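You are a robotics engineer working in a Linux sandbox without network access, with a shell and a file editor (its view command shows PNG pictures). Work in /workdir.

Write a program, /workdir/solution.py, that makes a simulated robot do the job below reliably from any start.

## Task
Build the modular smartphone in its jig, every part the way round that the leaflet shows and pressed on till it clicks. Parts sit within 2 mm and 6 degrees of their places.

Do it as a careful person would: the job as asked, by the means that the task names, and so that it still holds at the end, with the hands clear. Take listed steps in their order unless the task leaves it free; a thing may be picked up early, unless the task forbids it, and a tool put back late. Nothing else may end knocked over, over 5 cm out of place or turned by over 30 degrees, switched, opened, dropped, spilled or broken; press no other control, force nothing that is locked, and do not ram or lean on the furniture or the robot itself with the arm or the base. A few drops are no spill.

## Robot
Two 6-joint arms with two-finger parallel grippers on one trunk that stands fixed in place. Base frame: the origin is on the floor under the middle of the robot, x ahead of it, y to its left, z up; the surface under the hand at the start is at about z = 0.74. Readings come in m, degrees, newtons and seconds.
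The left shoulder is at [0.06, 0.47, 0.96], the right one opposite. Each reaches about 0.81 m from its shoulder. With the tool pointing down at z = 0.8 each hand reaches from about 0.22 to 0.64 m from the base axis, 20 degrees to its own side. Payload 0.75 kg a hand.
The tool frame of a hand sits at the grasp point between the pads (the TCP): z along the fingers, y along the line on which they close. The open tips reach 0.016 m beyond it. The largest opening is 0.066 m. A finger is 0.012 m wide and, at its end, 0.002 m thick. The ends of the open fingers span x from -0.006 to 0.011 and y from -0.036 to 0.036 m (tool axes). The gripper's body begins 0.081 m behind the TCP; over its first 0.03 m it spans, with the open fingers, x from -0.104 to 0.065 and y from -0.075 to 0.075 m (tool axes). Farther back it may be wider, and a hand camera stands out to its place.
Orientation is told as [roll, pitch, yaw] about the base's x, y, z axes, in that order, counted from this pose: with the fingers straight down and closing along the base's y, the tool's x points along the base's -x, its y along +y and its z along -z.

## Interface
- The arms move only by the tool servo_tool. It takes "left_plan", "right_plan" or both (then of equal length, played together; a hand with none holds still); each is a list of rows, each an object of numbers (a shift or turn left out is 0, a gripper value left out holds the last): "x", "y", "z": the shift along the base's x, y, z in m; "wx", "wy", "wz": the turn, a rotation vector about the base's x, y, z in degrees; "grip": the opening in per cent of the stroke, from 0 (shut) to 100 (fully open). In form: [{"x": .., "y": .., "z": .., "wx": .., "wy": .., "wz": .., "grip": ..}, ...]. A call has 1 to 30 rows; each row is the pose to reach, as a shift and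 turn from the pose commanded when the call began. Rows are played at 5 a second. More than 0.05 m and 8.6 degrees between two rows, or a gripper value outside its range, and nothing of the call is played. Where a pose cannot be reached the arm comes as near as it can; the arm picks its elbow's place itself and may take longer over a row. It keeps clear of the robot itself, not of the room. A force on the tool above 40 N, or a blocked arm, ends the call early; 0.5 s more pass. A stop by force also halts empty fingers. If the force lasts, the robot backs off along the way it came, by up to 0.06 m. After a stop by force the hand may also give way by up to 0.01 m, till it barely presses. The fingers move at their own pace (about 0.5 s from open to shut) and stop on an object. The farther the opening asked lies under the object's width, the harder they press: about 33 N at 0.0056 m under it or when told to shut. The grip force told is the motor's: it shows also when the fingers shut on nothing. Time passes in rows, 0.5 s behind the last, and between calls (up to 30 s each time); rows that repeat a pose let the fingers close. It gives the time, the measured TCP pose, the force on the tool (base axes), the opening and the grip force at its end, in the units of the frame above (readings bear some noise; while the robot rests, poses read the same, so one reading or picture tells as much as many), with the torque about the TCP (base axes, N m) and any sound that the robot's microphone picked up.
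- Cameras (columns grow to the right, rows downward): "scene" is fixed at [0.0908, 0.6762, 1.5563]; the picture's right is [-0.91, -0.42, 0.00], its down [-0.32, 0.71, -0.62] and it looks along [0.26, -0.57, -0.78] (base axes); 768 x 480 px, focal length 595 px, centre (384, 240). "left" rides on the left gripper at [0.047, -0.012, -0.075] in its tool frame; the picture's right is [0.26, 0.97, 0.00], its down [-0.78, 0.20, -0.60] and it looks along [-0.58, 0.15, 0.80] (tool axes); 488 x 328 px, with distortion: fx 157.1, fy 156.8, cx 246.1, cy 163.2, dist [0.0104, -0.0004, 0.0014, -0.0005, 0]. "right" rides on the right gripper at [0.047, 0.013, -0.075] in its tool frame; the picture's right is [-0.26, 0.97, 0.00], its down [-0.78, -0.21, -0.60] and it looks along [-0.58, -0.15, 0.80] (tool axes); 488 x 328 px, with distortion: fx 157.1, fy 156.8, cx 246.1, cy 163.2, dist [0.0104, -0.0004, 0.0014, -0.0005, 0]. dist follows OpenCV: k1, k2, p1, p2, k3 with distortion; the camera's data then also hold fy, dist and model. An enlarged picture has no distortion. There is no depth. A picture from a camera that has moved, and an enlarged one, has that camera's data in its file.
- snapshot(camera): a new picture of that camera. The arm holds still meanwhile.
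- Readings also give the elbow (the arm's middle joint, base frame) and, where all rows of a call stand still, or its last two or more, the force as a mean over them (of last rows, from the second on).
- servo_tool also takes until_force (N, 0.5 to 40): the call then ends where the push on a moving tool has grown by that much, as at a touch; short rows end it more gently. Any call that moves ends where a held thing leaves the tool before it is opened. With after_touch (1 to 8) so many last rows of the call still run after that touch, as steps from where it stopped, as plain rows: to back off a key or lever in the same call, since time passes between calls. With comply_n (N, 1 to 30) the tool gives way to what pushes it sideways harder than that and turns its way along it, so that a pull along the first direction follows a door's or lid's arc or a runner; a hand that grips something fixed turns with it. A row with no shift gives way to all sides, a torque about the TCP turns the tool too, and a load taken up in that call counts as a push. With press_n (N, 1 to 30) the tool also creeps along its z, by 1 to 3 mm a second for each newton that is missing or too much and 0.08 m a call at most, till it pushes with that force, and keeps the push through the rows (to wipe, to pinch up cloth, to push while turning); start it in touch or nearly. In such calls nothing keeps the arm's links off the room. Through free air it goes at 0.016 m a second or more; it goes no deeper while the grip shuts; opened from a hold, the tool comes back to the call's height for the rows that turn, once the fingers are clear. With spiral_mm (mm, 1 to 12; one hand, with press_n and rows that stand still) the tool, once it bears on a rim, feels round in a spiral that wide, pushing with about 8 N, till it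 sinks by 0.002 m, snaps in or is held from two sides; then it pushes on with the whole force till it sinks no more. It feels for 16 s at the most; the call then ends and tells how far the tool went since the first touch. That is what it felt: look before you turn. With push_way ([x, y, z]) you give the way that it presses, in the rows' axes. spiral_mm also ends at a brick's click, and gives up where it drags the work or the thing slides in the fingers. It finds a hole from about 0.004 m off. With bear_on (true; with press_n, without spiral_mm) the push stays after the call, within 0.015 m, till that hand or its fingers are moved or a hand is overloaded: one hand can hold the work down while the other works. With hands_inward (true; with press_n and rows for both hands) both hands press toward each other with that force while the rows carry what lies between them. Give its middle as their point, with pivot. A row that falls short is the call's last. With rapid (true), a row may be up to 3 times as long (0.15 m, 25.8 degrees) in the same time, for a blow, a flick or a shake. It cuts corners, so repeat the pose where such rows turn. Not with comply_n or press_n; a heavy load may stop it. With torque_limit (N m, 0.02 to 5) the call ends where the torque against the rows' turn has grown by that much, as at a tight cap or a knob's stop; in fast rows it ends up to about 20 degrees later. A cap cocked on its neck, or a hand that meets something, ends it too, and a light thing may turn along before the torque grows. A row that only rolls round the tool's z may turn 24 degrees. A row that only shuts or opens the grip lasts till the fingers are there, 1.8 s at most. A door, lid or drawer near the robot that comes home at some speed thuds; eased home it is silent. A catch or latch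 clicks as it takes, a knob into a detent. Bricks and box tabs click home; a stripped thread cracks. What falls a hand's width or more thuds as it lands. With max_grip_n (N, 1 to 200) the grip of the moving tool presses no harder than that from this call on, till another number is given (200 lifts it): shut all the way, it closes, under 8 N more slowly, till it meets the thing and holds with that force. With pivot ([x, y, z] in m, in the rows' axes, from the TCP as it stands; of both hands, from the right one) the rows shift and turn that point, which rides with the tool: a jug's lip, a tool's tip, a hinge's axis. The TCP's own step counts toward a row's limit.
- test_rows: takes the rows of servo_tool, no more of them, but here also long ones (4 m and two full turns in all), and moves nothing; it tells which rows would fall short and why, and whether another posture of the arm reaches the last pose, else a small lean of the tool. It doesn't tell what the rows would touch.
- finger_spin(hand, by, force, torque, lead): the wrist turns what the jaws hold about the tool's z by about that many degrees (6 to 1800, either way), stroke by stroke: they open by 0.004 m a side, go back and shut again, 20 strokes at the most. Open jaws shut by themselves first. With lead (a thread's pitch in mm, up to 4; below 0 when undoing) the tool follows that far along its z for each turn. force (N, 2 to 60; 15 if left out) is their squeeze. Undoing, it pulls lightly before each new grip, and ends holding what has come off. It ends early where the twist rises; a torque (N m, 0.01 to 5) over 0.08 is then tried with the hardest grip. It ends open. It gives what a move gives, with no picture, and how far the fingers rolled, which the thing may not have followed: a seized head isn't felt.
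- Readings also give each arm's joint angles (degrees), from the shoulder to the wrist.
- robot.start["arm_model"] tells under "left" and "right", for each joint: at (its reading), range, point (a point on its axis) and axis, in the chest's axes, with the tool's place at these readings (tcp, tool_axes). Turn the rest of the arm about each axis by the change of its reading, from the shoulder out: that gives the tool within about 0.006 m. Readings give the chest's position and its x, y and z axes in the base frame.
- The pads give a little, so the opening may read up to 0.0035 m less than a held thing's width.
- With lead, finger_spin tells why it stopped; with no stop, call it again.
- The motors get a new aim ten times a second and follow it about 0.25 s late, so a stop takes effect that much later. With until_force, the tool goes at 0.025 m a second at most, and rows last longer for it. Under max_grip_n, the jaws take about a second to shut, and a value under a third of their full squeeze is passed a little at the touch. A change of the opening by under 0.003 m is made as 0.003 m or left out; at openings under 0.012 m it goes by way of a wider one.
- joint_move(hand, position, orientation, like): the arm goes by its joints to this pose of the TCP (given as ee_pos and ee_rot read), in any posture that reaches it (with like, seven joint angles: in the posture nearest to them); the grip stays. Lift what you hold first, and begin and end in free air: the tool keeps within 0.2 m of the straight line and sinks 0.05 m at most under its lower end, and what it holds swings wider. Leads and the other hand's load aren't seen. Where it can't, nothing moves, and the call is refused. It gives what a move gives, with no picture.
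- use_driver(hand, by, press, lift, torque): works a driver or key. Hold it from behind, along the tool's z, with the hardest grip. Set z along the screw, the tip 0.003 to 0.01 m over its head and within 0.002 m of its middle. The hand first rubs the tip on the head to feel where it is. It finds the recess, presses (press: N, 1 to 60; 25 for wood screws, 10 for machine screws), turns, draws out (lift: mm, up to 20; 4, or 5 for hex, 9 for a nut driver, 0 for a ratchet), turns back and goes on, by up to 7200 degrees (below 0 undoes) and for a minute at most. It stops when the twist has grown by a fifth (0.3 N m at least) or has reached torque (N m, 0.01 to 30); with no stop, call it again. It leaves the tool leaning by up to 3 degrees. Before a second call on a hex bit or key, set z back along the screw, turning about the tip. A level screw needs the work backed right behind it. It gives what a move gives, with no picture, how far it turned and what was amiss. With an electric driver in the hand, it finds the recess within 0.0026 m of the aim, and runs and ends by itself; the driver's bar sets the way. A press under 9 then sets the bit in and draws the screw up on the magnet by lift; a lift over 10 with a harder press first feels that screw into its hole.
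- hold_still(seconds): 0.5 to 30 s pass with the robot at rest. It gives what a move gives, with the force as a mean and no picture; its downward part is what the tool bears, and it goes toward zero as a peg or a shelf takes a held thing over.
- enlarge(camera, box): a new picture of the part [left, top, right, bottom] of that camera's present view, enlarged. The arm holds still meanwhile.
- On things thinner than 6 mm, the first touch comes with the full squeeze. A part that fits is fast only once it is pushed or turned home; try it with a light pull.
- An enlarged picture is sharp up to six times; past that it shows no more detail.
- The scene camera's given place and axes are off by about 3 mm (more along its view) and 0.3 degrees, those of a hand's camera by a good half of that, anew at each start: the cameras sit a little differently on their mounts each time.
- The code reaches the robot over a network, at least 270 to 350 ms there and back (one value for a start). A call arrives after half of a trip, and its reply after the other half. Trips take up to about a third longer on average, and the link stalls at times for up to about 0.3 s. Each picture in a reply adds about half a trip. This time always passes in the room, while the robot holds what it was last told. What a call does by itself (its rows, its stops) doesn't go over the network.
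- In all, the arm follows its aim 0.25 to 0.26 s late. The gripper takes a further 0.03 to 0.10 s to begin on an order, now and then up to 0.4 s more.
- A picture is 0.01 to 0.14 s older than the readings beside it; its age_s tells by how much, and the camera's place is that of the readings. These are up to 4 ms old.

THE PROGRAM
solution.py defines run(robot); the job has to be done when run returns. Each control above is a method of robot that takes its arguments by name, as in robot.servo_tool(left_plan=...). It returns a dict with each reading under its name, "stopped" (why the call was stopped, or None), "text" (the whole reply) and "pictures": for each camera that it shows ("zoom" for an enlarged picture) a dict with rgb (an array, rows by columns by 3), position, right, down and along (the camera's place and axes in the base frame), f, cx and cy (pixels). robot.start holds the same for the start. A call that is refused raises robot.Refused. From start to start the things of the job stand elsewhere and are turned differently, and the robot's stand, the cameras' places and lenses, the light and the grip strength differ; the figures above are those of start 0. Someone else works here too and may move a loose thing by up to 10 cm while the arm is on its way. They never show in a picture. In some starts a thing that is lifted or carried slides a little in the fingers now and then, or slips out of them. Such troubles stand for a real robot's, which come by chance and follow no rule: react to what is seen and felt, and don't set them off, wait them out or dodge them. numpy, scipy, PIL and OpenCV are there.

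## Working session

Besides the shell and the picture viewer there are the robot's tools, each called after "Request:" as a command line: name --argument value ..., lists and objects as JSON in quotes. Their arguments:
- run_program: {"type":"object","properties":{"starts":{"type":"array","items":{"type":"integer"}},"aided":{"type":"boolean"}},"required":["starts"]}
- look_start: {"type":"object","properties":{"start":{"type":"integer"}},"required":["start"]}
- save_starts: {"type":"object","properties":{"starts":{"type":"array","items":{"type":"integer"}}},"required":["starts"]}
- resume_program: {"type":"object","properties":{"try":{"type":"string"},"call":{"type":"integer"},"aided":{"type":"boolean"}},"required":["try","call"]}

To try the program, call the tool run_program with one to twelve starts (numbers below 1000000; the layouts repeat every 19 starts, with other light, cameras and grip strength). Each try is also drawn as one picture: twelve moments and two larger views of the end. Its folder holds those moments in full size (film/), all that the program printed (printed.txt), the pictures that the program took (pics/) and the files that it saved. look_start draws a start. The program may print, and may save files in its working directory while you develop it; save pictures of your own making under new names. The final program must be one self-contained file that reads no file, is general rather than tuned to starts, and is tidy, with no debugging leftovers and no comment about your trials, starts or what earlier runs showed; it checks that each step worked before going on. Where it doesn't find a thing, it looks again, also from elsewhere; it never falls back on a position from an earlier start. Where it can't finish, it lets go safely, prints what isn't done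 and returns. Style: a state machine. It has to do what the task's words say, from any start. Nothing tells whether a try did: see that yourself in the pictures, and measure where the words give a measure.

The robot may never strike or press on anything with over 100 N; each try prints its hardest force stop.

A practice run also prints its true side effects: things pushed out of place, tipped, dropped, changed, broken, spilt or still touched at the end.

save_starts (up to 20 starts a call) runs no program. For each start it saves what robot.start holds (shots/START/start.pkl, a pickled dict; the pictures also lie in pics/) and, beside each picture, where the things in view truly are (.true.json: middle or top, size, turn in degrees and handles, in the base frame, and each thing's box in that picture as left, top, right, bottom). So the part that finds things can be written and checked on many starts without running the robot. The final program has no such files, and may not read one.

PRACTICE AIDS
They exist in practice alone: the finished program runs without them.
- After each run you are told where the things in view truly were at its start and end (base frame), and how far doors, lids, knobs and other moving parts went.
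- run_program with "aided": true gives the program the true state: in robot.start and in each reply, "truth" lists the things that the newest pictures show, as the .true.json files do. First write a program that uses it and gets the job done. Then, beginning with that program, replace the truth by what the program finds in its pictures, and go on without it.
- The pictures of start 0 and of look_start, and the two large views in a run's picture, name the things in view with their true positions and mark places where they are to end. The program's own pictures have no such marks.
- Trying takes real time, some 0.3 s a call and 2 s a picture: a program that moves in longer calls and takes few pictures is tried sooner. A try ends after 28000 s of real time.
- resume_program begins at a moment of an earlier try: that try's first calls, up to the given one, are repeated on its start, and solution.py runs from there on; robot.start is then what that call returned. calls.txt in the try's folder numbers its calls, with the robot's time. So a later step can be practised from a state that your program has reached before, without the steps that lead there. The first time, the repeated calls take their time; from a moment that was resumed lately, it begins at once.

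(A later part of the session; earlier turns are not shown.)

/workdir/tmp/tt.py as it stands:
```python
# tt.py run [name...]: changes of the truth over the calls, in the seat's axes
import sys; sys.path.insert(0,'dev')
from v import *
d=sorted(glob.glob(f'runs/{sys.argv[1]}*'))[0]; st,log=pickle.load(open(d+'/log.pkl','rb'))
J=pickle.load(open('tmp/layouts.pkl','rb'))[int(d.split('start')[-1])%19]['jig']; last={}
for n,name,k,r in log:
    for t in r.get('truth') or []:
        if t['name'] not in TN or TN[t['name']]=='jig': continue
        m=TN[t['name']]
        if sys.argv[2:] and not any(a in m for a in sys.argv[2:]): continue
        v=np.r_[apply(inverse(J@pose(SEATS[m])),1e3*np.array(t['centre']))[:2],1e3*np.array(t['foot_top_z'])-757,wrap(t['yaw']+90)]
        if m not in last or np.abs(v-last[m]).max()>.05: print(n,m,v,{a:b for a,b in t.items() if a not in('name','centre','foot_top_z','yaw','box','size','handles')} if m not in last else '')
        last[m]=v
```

Request:
run_program --starts '[27,37,21,34,36,26,25,33]' --aided true

```text
start 27: the program ran to its end; ended at 499 s after 137 calls; force stops 0; side effects: none; picture: runs/029_start27/film.png
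truly, at the start (base frame, m): slim black battery middle [0.577, -0.361, 0.743], turned 75.0 degrees; green logic board middle [0.583, 0.229, 0.754], turned -86.0 degrees; blue socket board middle [0.449, 0.214, 0.755], turned -86.0 degrees; large silver camera middle [0.465, -0.112, 0.755], turned -93.0 degrees; gold camera middle [0.514, 0.284, 0.755], turned -86.0 degrees; small red camera middle [0.462, -0.172, 0.755], turned -93.0 degrees; grey earpiece middle [0.513, 0.224, 0.754], turned -86.0 degrees; black speaker box middle [0.539, -0.231, 0.755], turned -93.0 degrees; white card reader middle [0.509, 0.344, 0.754], turned -86.0 degrees; purple headphone module middle [0.464, -0.232, 0.755], turned -93.0 degrees; copper vibration module middle [0.584, 0.289, 0.754], turned -86.0 degrees; chip shield middle [0.579, 0.349, 0.754], turned -86.0 degrees; amber flex strip middle [0.399, -0.169, 0.755], turned -93.0 degrees; orange back shell middle [0.376, 0.034, 0.751], turned -111.0 degrees; black lens bezel middle [0.441, 0.313, 0.754], turned -86.0 degrees; module board middle [0.477, -0.173, 0.746], turned -93.0 degrees
truly, at the end (base frame, m): slim black battery middle [0.577, -0.361, 0.743], turned 75.0 degrees; green logic board middle [0.583, 0.229, 0.754], turned -86.0 degrees; blue socket board middle [0.449, 0.214, 0.755], turned -86.0 degrees; large silver camera middle [0.465, -0.112, 0.755], turned -93.0 degrees; gold camera middle [0.514, 0.284, 0.755], turned -86.0 degrees; small red camera middle [0.462, -0.172, 0.755], turned -93.0 degrees; grey earpiece middle [0.513, 0.224, 0.754], turned -86.0 degrees; black speaker box middle [0.539, -0.231, 0.755], turned -93.0 degrees; white card reader middle [0.509, 0.344, 0.754], turned -86.0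 degrees; purple headphone module middle [0.464, -0.232, 0.755], turned -93.0 degrees; copper vibration module middle [0.584, 0.289, 0.754], turned -86.0 degrees; chip shield middle [0.579, 0.349, 0.754], turned -86.0 degrees; amber flex strip middle [0.399, -0.169, 0.755], turned -93.0 degrees; orange back shell middle [0.376, 0.034, 0.751], turned -111.0 degrees; black lens bezel middle [0.441, 0.313, 0.754], turned -86.0 degrees; small blue plug middle [0.368, -0.62, 0.744], turned 0.0 degrees
battery: the fingertips aren't seen
battery: the fingertips aren't seen
battery: the fingertips aren't seen
battery: the fingertips aren't seen
battery: the fingertips aren't seen
battery: the fingertips aren't seen
battery: the fingertips aren't seen
battery: the fingertips aren't seen
battery: the fingertips aren't seen
Not done: battery, logic board, silver camera, gold camera, earpiece, red camera, chip shield, vibration module, headphone module, socket board, card reader, speaker, flex strip, back shell, lens bezel

start 37: the program ran to its end; ended at 1260 s after 628 calls; force stops 0; side effects: none; picture: runs/029_start37/film.png
truly, at the start (base frame, m): slim black battery middle [0.551, -0.051, 0.743], turned -120.0 degrees; green logic board middle [0.381, 0.415, 0.754], turned -89.0 degrees; blue socket board middle [0.246, 0.407, 0.755], turned -89.0 degrees; large silver camera middle [0.313, 0.058, 0.755], turned -85.0 degrees; gold camera middle [0.314, 0.473, 0.755], turned -89.0 degrees; small red camera middle [0.318, -0.002, 0.755], turned -85.0 degrees; grey earpiece middle [0.311, 0.413, 0.754], turned -89.0 degrees; black speaker box middle [0.402, -0.05, 0.755], turned -85.0 degrees; white card reader middle [0.313, 0.533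, 0.754], turned -89.0 degrees; purple headphone module middle [0.328, -0.061, 0.755], turned -85.0 degrees; copper vibration module middle [0.384, 0.475, 0.754], turned -89.0 degrees; chip shield middle [0.383, 0.535, 0.754], turned -89.0 degrees; amber flex strip middle [0.255, -0.007, 0.755], turned -85.0 degrees; orange back shell middle [0.224, 0.236, 0.751], turned 76.0 degrees; black lens bezel middle [0.243, 0.506, 0.754], turned -89.0 degrees; module board middle [0.333, -0.001, 0.746], turned -85.0 degrees
truly, at the end (base frame, m): slim black battery middle [0.373, 0.24, 0.761], turned -90.0 degrees; green logic board middle [0.363, 0.285, 0.76], turned -90.0 degrees; blue socket board middle [0.373, 0.177, 0.761], turned -90.0 degrees; gold camera middle [0.395, 0.282, 0.761], turned -89.0 degrees; grey earpiece middle [0.372, 0.306, 0.761], turned -91.0 degrees; black speaker box middle [0.356, 0.198, 0.761], turned -90.0 degrees; white card reader middle [0.394, 0.198, 0.76], turned -90.0 degrees; copper vibration module middle [0.349, 0.177, 0.76], turned -90.0 degrees; chip shield middle [0.356, 0.285, 0.763], turned -90.0 degrees; orange back shell middle [0.373, 0.24, 0.769], turned -90.0 degrees; black lens bezel middle [0.395, 0.292, 0.771], turned -91.0 degrees; large yellow plug middle [0.268, -0.421, 0.744], turned 0.0 degrees; small red plug middle [0.318, -0.42, 0.744], turned 0.0 degrees; module board middle [0.314, 0.473, 0.746], turned -89.0 degrees; large green plug middle [0.368, -0.421, 0.744], turned 0.0 degrees; small blue plug middle [0.218, -0.42, 0.744], turned 0.0 degrees
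battery: clicked into its seat
logic board: clicked into its seat
silver camera: clicked into its seat
gold camera: clicked into its seat
earpiece: clicked into its seat
red camera: clicked into its seat
chip shield: clicked into its seat
vibration module: clicked into its seat
headphone module: clicked into its seat
socket board: clicked into its seat
card reader: clicked into its seat
speaker: clicked into its seat
flex strip: clicked into its seat
back shell: the part isn't seen in the fingers
back shell: clicked into its seat
lens bezel: clicked into its seat
The phone is built.

start 21: the program ran to its end; ended at 1010 s after 467 calls; force stops 0; side effects: none; picture: runs/029_start21/film.png
truly, at the start (base frame, m): slim black battery middle [0.403, 0.024, 0.751], turned -23.0 degrees; green logic board middle [0.354, 0.432, 0.754], turned -115.0 degrees; blue socket board middle [0.23, 0.484, 0.755], turned -115.0 degrees; large silver camera middle [0.275, 0.058, 0.755], turned -83.0 degrees; gold camera middle [0.32, 0.513, 0.755], turned -115.0 degrees; small red camera middle [0.282, -0.002, 0.755], turned -83.0 degrees; grey earpiece middle [0.29, 0.461, 0.754], turned -115.0 degrees; black speaker box middle [0.369, -0.046, 0.755], turned -83.0 degrees; white card reader middle [0.345, 0.568, 0.754], turned -115.0 degrees; purple headphone module middle [0.295, -0.061, 0.755], turned -83.0 degrees; copper vibration module middle [0.384, 0.484, 0.754], turned -115.0 degrees; chip shield middle [0.409, 0.539, 0.754], turned -115.0 degrees; amber flex strip middle [0.22, -0.01, 0.755], turned -83.0 degrees; orange back shell middle [0.237, 0.221, 0.751], turned 112.0 degrees; black lens bezel middle [0.271, 0.575, 0.754], turned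 -115.0 degrees; module board middle [0.297, 0.0, 0.746], turned -83.0 degrees
truly, at the end (base frame, m): slim black battery middle [0.373, 0.24, 0.761], turned -90.0 degrees; green logic board middle [0.363, 0.285, 0.76], turned -90.0 degrees; blue socket board middle [0.23, 0.484, 0.755], turned -115.0 degrees; large silver camera middle [0.395, 0.302, 0.762], turned -91.0 degrees; gold camera middle [0.395, 0.282, 0.761], turned -89.0 degrees; small red camera middle [0.35, 0.306, 0.761], turned -90.0 degrees; grey earpiece middle [0.372, 0.306, 0.761], turned -89.0 degrees; black speaker box middle [0.369, -0.046, 0.755], turned -83.0 degrees; white card reader middle [0.345, 0.568, 0.754], turned -115.0 degrees; purple headphone module middle [0.295, -0.061, 0.755], turned -83.0 degrees; copper vibration module middle [0.384, 0.484, 0.754], turned -115.0 degrees; chip shield middle [0.411, 0.499, 0.747], turned 20.0 degrees; amber flex strip middle [0.22, -0.01, 0.755], turned -83.0 degrees; orange back shell middle [0.237, 0.221, 0.751], turned 112.0 degrees; black lens bezel middle [0.271, 0.575, 0.754], turned -115.0 degrees; small red plug middle [0.318, -0.42, 0.744], turned 0.0 degrees
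battery: clicked into its seat
logic board: clicked into its seat
silver camera: clicked into its seat
gold camera: clicked into its seat
earpiece: clicked into its seat
red camera: clicked into its seat
chip shield: stopped in row 9 (left hand): the held thing left the tool; the commanded pose is now the measured one
chip shield: the fingers didn't close on the part
chip shield: the fingers didn't close on the part
chip shield: the fingers didn't close on the part
chip shield: the fingers didn't close on the part
chip shield: the fingers didn't close on the part
chip shield: the fingers didn't close on the part
chip shield: the fingers didn't close on the part
chip shield: the fingers didn't close on the part
Not done: chip shield, vibration module, headphone module, socket board, card reader, speaker, flex strip, back shell, lens bezel

start 34: the program ran to its end; ended at 1032 s after 460 calls; force stops 0; side effects: none; picture: runs/029_start34/film.png
truly, at the start (base frame, m): slim black battery middle [0.409, -0.233, 0.745], turned 116.0 degrees; green logic board middle [0.382, 0.306, 0.754], turned -88.0 degrees; blue socket board middle [0.247, 0.296, 0.755], turned -88.0 degrees; large silver camera middle [0.332, -0.049, 0.755], turned -83.0 degrees; gold camera middle [0.314, 0.363, 0.755], turned -88.0 degrees; small red camera middle [0.339, -0.108, 0.755], turned -83.0 degrees; grey earpiece middle [0.312, 0.303, 0.754], turned -88.0 degrees; black speaker box middle [0.425, -0.154, 0.755], turned -83.0 degrees; white card reader middle [0.312, 0.423, 0.754], turned -88.0 degrees; purple headphone module middle [0.351, -0.167, 0.755], turned -83.0 degrees; copper vibration module middle [0.384, 0.366, 0.754], turned -88.0 degrees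; chip shield middle [0.382, 0.426, 0.754], turned -88.0 degrees; amber flex strip middle [0.276, -0.116, 0.755], turned -83.0 degrees; orange back shell middle [0.235, 0.11, 0.751], turned -110.0 degrees; black lens bezel middle [0.243, 0.395, 0.754], turned -88.0 degrees; module board middle [0.354, -0.107, 0.746], turned -83.0 degrees
truly, at the end (base frame, m): slim black battery middle [0.373, 0.14, 0.762], turned -90.0 degrees; green logic board middle [0.363, 0.185, 0.76], turned -90.0 degrees; blue socket board middle [0.247, 0.296, 0.755], turned -88.0 degrees; large silver camera middle [0.395, 0.202, 0.762], turned -91.0 degrees; gold camera middle [0.395, 0.182, 0.761], turned -90.0 degrees; small red camera middle [0.35, 0.206, 0.761], turned -91.0 degrees; grey earpiece middle [0.372, 0.207, 0.761], turned -91.0 degrees; black speaker box middle [0.425, -0.154, 0.755], turned -83.0 degrees; white card reader middle [0.312, 0.423, 0.754], turned -88.0 degrees; purple headphone module middle [0.351, -0.167, 0.755], turned -83.0 degrees; copper vibration module middle [0.384, 0.366, 0.754], turned -88.0 degrees; chip shield middle [0.377, 0.394, 0.747], turned 84.0 degrees; amber flex strip middle [0.276, -0.116, 0.755], turned -83.0 degrees; orange back shell middle [0.235, 0.11, 0.751], turned -110.0 degrees; black lens bezel middle [0.243, 0.395, 0.754], turned -88.0 degrees; small red plug middle [0.318, -0.52, 0.744], turned 0.0 degrees
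battery: stopped in row 9 (right hand): the held thing left the tool; the commanded pose is now the measured one
battery: stopped in row 7 (left hand): the held thing left the tool; the commanded pose is now the measured one
battery: the hand doesn't come to its place
battery: clicked into its seat
logic board: clicked into its seat
silver camera: clicked into its seat
gold camera: clicked into its seat
earpiece: clicked into its seat
red camera: clicked into its seat
chip shield: stopped in row 8 (left hand): the held thing left the tool; the commanded pose is now the measured one
chip shield: the hand doesn't come to its place
chip shield: the fingers didn't close on the part
chip shield: the fingers didn't close on the part
chip shield: the hand doesn't come to its place
chip shield: the hand doesn't come to its place
chip shield: the fingers didn't close on the part
chip shield: the hand doesn't come to its place
chip shield: the fingers didn't close on the part
Not done: chip shield, vibration module, headphone module, socket board, card reader, speaker, flex strip, back shell, lens bezel

start 36: the program ran to its end; ended at 1764 s after 863 calls; force stops 0; side effects: none; picture: runs/029_start36/film.png
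truly, at the start (base frame, m): slim black battery middle [0.468, -0.167, 0.755], turned 68.0 degrees; green logic board middle [0.486, 0.293, 0.754], turned -79.0 degrees; blue socket board middle [0.355, 0.263, 0.755], turned -79.0 degrees; large silver camera middle [0.37, -0.125, 0.755], turned -93.0 degrees; gold camera middle [0.411, 0.34, 0.755], turned -79.0 degrees; small red camera middle [0.367, -0.185, 0.755], turned -93.0 degrees; grey earpiece middle [0.418, 0.28, 0.754], turned -79.0 degrees; black speaker box middle [0.444, -0.244, 0.755], turned -93.0 degrees; white card reader middle [0.4, 0.399, 0.754], turned -79.0 degrees; purple headphone module middle [0.369, -0.245, 0.755], turned -93.0 degrees; copper vibration module middle [0.48, 0.353, 0.754], turned -79.0 degrees; chip shield middle [0.468, 0.412, 0.754], turned -79.0 degrees; amber flex strip middle [0.304, -0.182, 0.755], turned -93.0 degrees; orange back shell middle [0.266, 0.056, 0.751], turned 106.0 degrees; black lens bezel middle [0.336, 0.361, 0.754], turned -79.0 degrees; module board middle [0.382, -0.186, 0.746], turned -93.0 degrees
truly, at the end (base frame, m): slim black battery middle [0.423, 0.09, 0.761], turned -90.0 degrees; green logic board middle [0.413, 0.135, 0.76], turned -90.0 degrees; blue socket board middle [0.423, 0.027, 0.761], turned -90.0 degrees; large silver camera middle [0.445, 0.152, 0.762], turned -90.0 degrees; gold camera middle [0.445, 0.132, 0.761], turned -90.0 degrees; small red camera middle [0.4, 0.156, 0.761], turned -90.0 degrees; black speaker box middle [0.406, 0.048, 0.761], turned -90.0 degrees; white card reader middle [0.443, 0.048, 0.76], turned -90.0 degrees; purple headphone module middle [0.447, 0.027, 0.761], turned -90.0 degrees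; amber flex strip middle [0.427, 0.08, 0.764], turned -90.0 degrees; orange back shell middle [0.423, 0.09, 0.769], turned -90.0 degrees; black lens bezel middle [0.445, 0.142, 0.771], turned -91.0 degrees; large yellow plug middle [0.318, -0.571, 0.744], turned 0.0 degrees; small blue plug middle [0.268, -0.57, 0.744], turned 0.0 degrees; small red plug middle [0.368, -0.57, 0.744], turned 0.0 degrees; module board middle [0.411, 0.34, 0.746], turned -79.0 degrees
battery: stopped in row 6 (right hand): the held thing left the tool; the commanded pose is now the measured one
battery: clicked into its seat
logic board: clicked into its seat
silver camera: clicked into its seat
gold camera: clicked into its seat
earpiece: stopped in row 8 (left hand): the held thing left the tool; the commanded pose is now the measured one
earpiece: the part doesn't come down in its place
earpiece: clicked into its seat
red camera: clicked into its seat
chip shield: clicked into its seat
vibration module: clicked into its seat
headphone module: clicked into its seat
socket board: clicked into its seat
card reader: clicked into its seat
speaker: clicked into its seat
flex strip: clicked into its seat
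back shell: clicked into its seat
lens bezel: clicked into its seat
The phone is built.

start 26: the program ran to its end; ended at 1407 s after 662 calls; force stops 0; side effects: none; picture: runs/029_start26/film.png
truly, at the start (base frame, m): slim black battery middle [0.541, -0.216, 0.753], turned 72.0 degrees; green logic board middle [0.445, 0.206, 0.754], turned -87.0 degrees; blue socket board middle [0.311, 0.195, 0.755], turned -87.0 degrees; large silver camera middle [0.447, -0.141, 0.755], turned -113.0 degrees; gold camera middle [0.377, 0.263, 0.755], turned -87.0 degrees; small red camera middle [0.424, -0.197, 0.755], turned -113.0 degrees; grey earpiece middle [0.375, 0.203, 0.754], turned -87.0 degrees; black speaker box middle [0.477, -0.278, 0.755], turned -113.0 degrees; white card reader middle [0.374, 0.323, 0.754], turned -87.0 degrees; purple headphone module middle [0.406, -0.254, 0.755], turned -113.0 degrees; copper vibration module middle [0.447, 0.267, 0.754], turned -87.0 degrees; chip shield middle [0.444, 0.327, 0.754], turned -87.0 degrees; amber flex strip middle [0.366, -0.173, 0.755], turned -113.0 degrees; orange back shell middle [0.36, 0.062, 0.751], turned -94.0 degrees; black lens bezel middle [0.306, 0.294, 0.754], turned -87.0 degrees; module board middle [0.438, -0.203, 0.746], turned -113.0 degrees
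truly, at the end (base frame, m): green logic board middle [0.463, 0.085, 0.76], turned -90.0 degrees; blue socket board middle [0.473, -0.023, 0.761], turned -90.0 degrees; gold camera middle [0.495, 0.082, 0.761], turned -91.0 degrees; small red camera middle [0.45, 0.106, 0.761], turned -90.0 degrees; grey earpiece middle [0.472, 0.106, 0.761], turned -90.0 degrees; black speaker box middle [0.456, -0.002, 0.761], turned -90.0 degrees; white card reader middle [0.493, -0.002, 0.76], turned -90.0 degrees; purple headphone module middle [0.497, -0.023, 0.761], turned -90.0 degrees; amber flex strip middle [0.477, 0.03, 0.764], turned -90.0 degrees; orange back shell middle [0.473, 0.04, 0.769], turned -90.0 degrees; black lens bezel middle [0.495, 0.092, 0.771], turned -90.0 degrees; small blue plug middle [0.318, -0.62, 0.744], turned 0.0 degrees; large yellow plug middle [0.368, -0.621, 0.744], turned 0.0 degrees; module board middle [0.377, 0.263, 0.746], turned -87.0 degrees; module board middle [0.438, -0.203, 0.746], turned -113.0 degrees; red cased phone middle [0.62, -0.635, 0.785], turned -90.0 degrees
battery: clicked into its seat
logic board: clicked into its seat
silver camera: clicked into its seat
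gold camera: clicked into its seat
earpiece: clicked into its seat
red camera: clicked into its seat
chip shield: clicked into its seat
vibration module: clicked into its seat
headphone module: clicked into its seat
socket board: clicked into its seat
card reader: clicked into its seat
speaker: clicked into its seat
flex strip: clicked into its seat
back shell: clicked into its seat
lens bezel: clicked into its seat
The phone is built.

start 25: the program ran to its end; ended at 1548 s after 702 calls; force stops 0; side effects: none; picture: runs/029_start25/film.png
truly, at the start (base frame, m): slim black battery middle [0.505, -0.198, 0.752], turned 11.0 degrees; green logic board middle [0.398, 0.233, 0.754], turned -100.0 degrees; blue socket board middle [0.265, 0.252, 0.755], turned -100.0 degrees; large silver camera middle [0.39, -0.145, 0.755], turned -95.0 degrees; gold camera middle [0.345, 0.303, 0.755], turned -100.0 degrees; small red camera middle [0.385, -0.205, 0.755], turned -95.0 degrees; grey earpiece middle [0.329, 0.245, 0.754], turned -100.0 degrees; black speaker box middle [0.46, -0.266, 0.755], turned -95.0 degrees; white card reader middle [0.355, 0.363, 0.754], turned -100.0 degrees; purple headphone module middle [0.385, -0.265, 0.755], turned -95.0 degrees; copper vibration module middle [0.414, 0.292, 0.754], turned -100.0 degrees; chip shield middle [0.424, 0.351, 0.754], turned -100.0 degrees; amber flex strip middle [0.323, -0.2, 0.755], turned -95.0 degrees; orange back shell middle [0.321, 0.024, 0.751], turned -82.0 degrees; black lens bezel middle [0.282, 0.35, 0.754], turned -100.0 degrees; smartphone frame middle [0.423, 0.04, 0.757], turned -90.0 degrees
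truly, at the end (base frame, m): slim black battery middle [0.423, 0.04, 0.761], turned -90.0 degrees; green logic board middle [0.413, 0.085, 0.76], turned -89.0 degrees; blue socket board middle [0.423, -0.023, 0.761], turned -90.0 degrees; large silver camera middle [0.445, 0.102, 0.762], turned -90.0 degrees; gold camera middle [0.445, 0.082, 0.761], turned -90.0 degrees; small red camera middle [0.4, 0.106, 0.761], turned -90.0 degrees; grey earpiece middle [0.422, 0.106, 0.761], turned -91.0 degrees; black speaker box middle [0.406, -0.002, 0.761], turned -90.0 degrees; white card reader middle [0.444, -0.002, 0.76], turned -90.0 degrees; purple headphone module middle [0.447, -0.023, 0.761], turned -91.0 degrees; copper vibration module middle [0.399, -0.023, 0.76], turned -90.0 degrees; chip shield middle [0.406, 0.085, 0.763], turned -90.0 degrees; amber flex strip middle [0.427, 0.03, 0.764], turned -90.0 degrees; orange back shell middle [0.423, 0.04, 0.769], turned -90.0 degrees; black lens bezel middle [0.445, 0.092, 0.771], turned -90.0 degrees; module board middle [0.345, 0.303, 0.746], turned -100.0 degrees
battery: clicked into its seat
logic board: clicked into its seat
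silver camera: clicked into its seat
gold camera: clicked into its seat
earpiece: clicked into its seat
red camera: clicked into its seat
chip shield: clicked into its seat
vibration module: clicked into its seat
headphone module: clicked into its seat
socket board: clicked into its seat
card reader: clicked into its seat
speaker: clicked into its seat
flex strip: clicked into its seat
back shell: clicked into its seat
lens bezel: clicked into its seat
The phone is built.

start 33: the program ran to its end; ended at 1646 s after 784 calls; force stops 0; side effects: none; picture: runs/029_start33/film.png
truly, at the start (base frame, m): slim black battery middle [0.5, -0.155, 0.753], turned 58.0 degrees; green logic board middle [0.517, 0.243, 0.754], turned -102.0 degrees; blue socket board middle [0.384, 0.266, 0.755], turned -102.0 degrees; large silver camera middle [0.384, -0.125, 0.755], turned -83.0 degrees; gold camera middle [0.466, 0.314, 0.755], turned -102.0 degrees; small red camera middle [0.391, -0.185, 0.755], turned -83.0 degrees; grey earpiece middle [0.449, 0.257, 0.754], turned -102.0 degrees; black speaker box middle [0.477, -0.23, 0.755], turned -83.0 degrees; white card reader middle [0.478, 0.373, 0.754], turned -102.0 degrees; purple headphone module middle [0.403, -0.244, 0.755], turned -83.0 degrees; copper vibration module middle [0.534, 0.3, 0.754], turned -102.0 degrees; chip shield middle [0.547, 0.359, 0.754], turned -102.0 degrees; amber flex strip middle [0.328, -0.192, 0.755], turned -83.0 degrees; orange back shell middle [0.346, 0.061, 0.751], turned -99.0 degrees; black lens bezel middle [0.404, 0.363, 0.754], turned -102.0 degrees; smartphone frame middle [0.473, 0.09, 0.757], turned -90.0 degrees
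truly, at the end (base frame, m): slim black battery middle [0.473, 0.09, 0.761], turned -90.0 degrees; green logic board middle [0.463, 0.135, 0.76], turned -90.0 degrees; blue socket board middle [0.473, 0.027, 0.761], turned -90.0 degrees; large silver camera middle [0.495, 0.152, 0.762], turned -90.0 degrees; grey earpiece middle [0.472, 0.156, 0.761], turned -89.0 degrees; black speaker box middle [0.456, 0.048, 0.761], turned -90.0 degrees; orange back shell middle [0.473, 0.09, 0.769], turned -90.0 degrees; black lens bezel middle [0.495, 0.142, 0.771], turned -90.0 degrees; small blue plug middle [0.318, -0.57, 0.744], turned 0.0 degrees; large yellow plug middle [0.368, -0.571, 0.744], turned 0.0 degrees; small red plug middle [0.418, -0.57, 0.744], turned 0.0 degrees; module board middle [0.466, 0.314, 0.746], turned -102.0 degrees; large green plug middle [0.468, -0.571, 0.744], turned 0.0 degrees; module board middle [0.406, -0.183, 0.746], turned -83.0 degrees; red cased phone middle [0.62, -0.585, 0.785], turned -90.0 degrees
battery: clicked into its seat
logic board: clicked into its seat
silver camera: clicked into its seat
gold camera: clicked into its seat
earpiece: clicked into its seat
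red camera: clicked into its seat
chip shield: clicked into its seat
vibration module: clicked into its seat
headphone module: clicked into its seat
socket board: clicked into its seat
card reader: clicked into its seat
speaker: clicked into its seat
flex strip: clicked into its seat
back shell: clicked into its seat
lens bezel: clicked into its seat
The phone is built.
```

```bash
cd /workdir; tail -25 tmp/mon.txt | awk 'NR%4==0'; head -30 runs/029_start27/log.txt | cut -c1-150; for s in 21 34; do python tmp/tt.py 029_start$s shield | head -30; done
```

```text
01:04:30 1178 33 0.79 1.61 1.07 2/169 6939
01:12:30 1298 29 0.99 1.04 0.99 1/163 6991
01:20:30 801 14 0.17 0.38 0.68 2/146 7080
== survey ['battery'] @0 t=0
    L travel @1 (1) [ 0.44 -0.65 -1.59  0.2   0.2   0.1 ] Fz 1.5 open 65.9 r 423
    R travel @2 (1) [-0.68 -1.56 -0.69 -0.2   0.3   0.1 ] Fz -2.9 open 65.9 r 420
      fit#0 @4 jig 0.95 [ 1.09  2.63 -4.48 -0.08  0.   -0.05]
      fit#1 @4 jig 0.58 [  1.1    2.56  -4.2    0.     0.12 179.96]
      fit#2 @4 jig 0.11 [ 0.14  2.78  0.88  0.   -0.   88.14]
      fit#3 @4 jig 0.12 [ -0.81  -0.1   -1.16   0.    -0.   -90.08]
      fit#4 @5 left board 0.75 [-0.47  0.22 -2.1  -0.06  0.03 -1.7 ]
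      fit#5 @5 left board 0.40 [ -0.82   0.51  -3.07   0.01   0.06 178.29]
      fit#6 @5 left board 0.13 [ 0.07 -0.42 -0.12 -0.   -0.01 97.52]
      fit#7 @5 left board 0.21 [-15.68 -14.2   -0.9    0.01   0.   -91.46]
      fit#8 @6 right board 0.65 [-1.84 -0.47 -1.53 -0.01  0.01 -2.63]
      fit#9 @6 right board 0.40 [ -1.77  -0.38  -1.9    0.     0.01 177.37]
      fit#10 @6 right board 0.25 [ 12.56 -15.64  -2.3   -0.01  -0.01  87.42]
      fit#11 @6 right board 0.23 [ 12.41 -15.78  -0.05   0.01   0.   -92.57]
      fit#12 @7 back shell 0.81 [ 0.51  0.45  1.53 -0.18  0.35  3.34]
      fit#13 @7 back shell 0.58 [   0.52    0.4     1.48   -1.61   -0.93 -176.55]
      fit#14 @7 back shell 0.21 [ 4.98 -3.96  0.45  4.88 -0.7  82.79]
      fit#15 @7 back shell 0.15 [  5.27   6.02   0.45  -3.97   0.   -86.07]
      fit#16 @7 back shell 0.81 [ 0.51  0.46  1.54 -0.07  0.34  3.34]
      fit#17 @7 back shell 0.58 [   0.53    0.36    1.58   -1.55   -1.3  -176.56]
      fit#18 @7 back shell 0.20 [-0.67 -2.07 -0.3  19.3   9.67 75.08]
      fit#19 @7 back shell 0.13 [  8.1    5.15   2.18   0.72  -8.64 -85.57]
      fit#20 @7 back shell 0.81 [ 0.51  0.44  1.5  -0.25  0.37  3.35]
      fit#21 @7 back shell 0.57 [   0.51    0.41    1.39   -1.63   -0.55 -176.56]
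      fit#22 @7 back shell 0.17 [ 7.71 -4.71  1.42 -2.03 -4.3  88.2 ]
      fit#23 @7 back shell 0.18 [ -0.27   4.44   0.22 -19.32   9.44 -78.29]
      fit#24 @7 back shell 0.81 [ 0.48  0.45  1.46 -0.2   0.49  3.36]
      fit#25 @7 back shell 0.57 [   0.56    0.37    1.7    -1.     -1.04 -176.6 ]
      fit#26 @7 back shell 0.18 [ 4.35 -8.16  1.05 -5.77 12.08 83.34]
1 chip shield [-254.   53.   -5.   -1.  -25.] {'tilt': 0}
240 chip shield [-253.   54.   -5.   -1.  -25.] 
241 chip shield [-253.   54.   13.   17.  -25.] 
243 chip shield [-214.   55.  -12.   -8.  110.] 
1 chip shield [-241.   26.   -5.   -1.    2.] {'tilt': 0}
263 chip shield [-241.   27.   13.   17.    2.] 
264 chip shield [-241.   26.   13.   17.    2.] 
265 chip shield [-209.   21.  -12.   -8.  174.] 
```

```bash
cd /workdir; ls; ls dev tmp | head -100; wc -l dev/*.py dev/*.tpl
```

```text
dev
pics
runs
shots
solution.py
start0
tmp
dev:
__pycache__
build.py
calib.py
dbg.py
mk.sh
p0_head.py
p1_models.tpl
p2_vision.py
p3_arm.py
p4_plan.py
p5_task.py
sol.py
u.py
v.py
x.py

tmp:
a.png
b.png
bs.py
c.png
c1.py
c10.py
c11.py
c2.py
c3.py
c4.py
c5.py
c6.py
c7.py
c8.py
c9.py
cl.py
dev_ctx4
dev_ctx5_start
ed.py
f.py
fr.py
fv.py
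groups.pkl
id1.py
id10.py
id11.py
id2.py
id3.py
id4.py
id5.py
id6.py
id7.py
id8.py
id9.py
j1.py
j2.py
j3.py
k.py
ko.py
ko2.py
lay.py
layouts.pkl
leaf.py
leaflet.png
ls.py
lv.py
m0.png
m1.png
m2.png
m3.png
m4.png
mo.py
mon.txt
mont.py
p1.py
pl.py
r.py
reach.py
reach2.py
s1.py
sv.py
t1.py
t2.py
t3.py
t4.py
t5.py
top.py
tr.py
tr2.py
ts.py
tt.py
    17 dev/build.py
    47 dev/calib.py
    88 dev/dbg.py
    81 dev/p0_head.py
   233 dev/p2_vision.py
   290 dev/p3_arm.py
   162 dev/p4_plan.py
   453 dev/p5_task.py
  1425 dev/sol.py
    27 dev/u.py
    26 dev/v.py
    50 dev/x.py
   206 dev/p1_models.tpl
  3105 total
```

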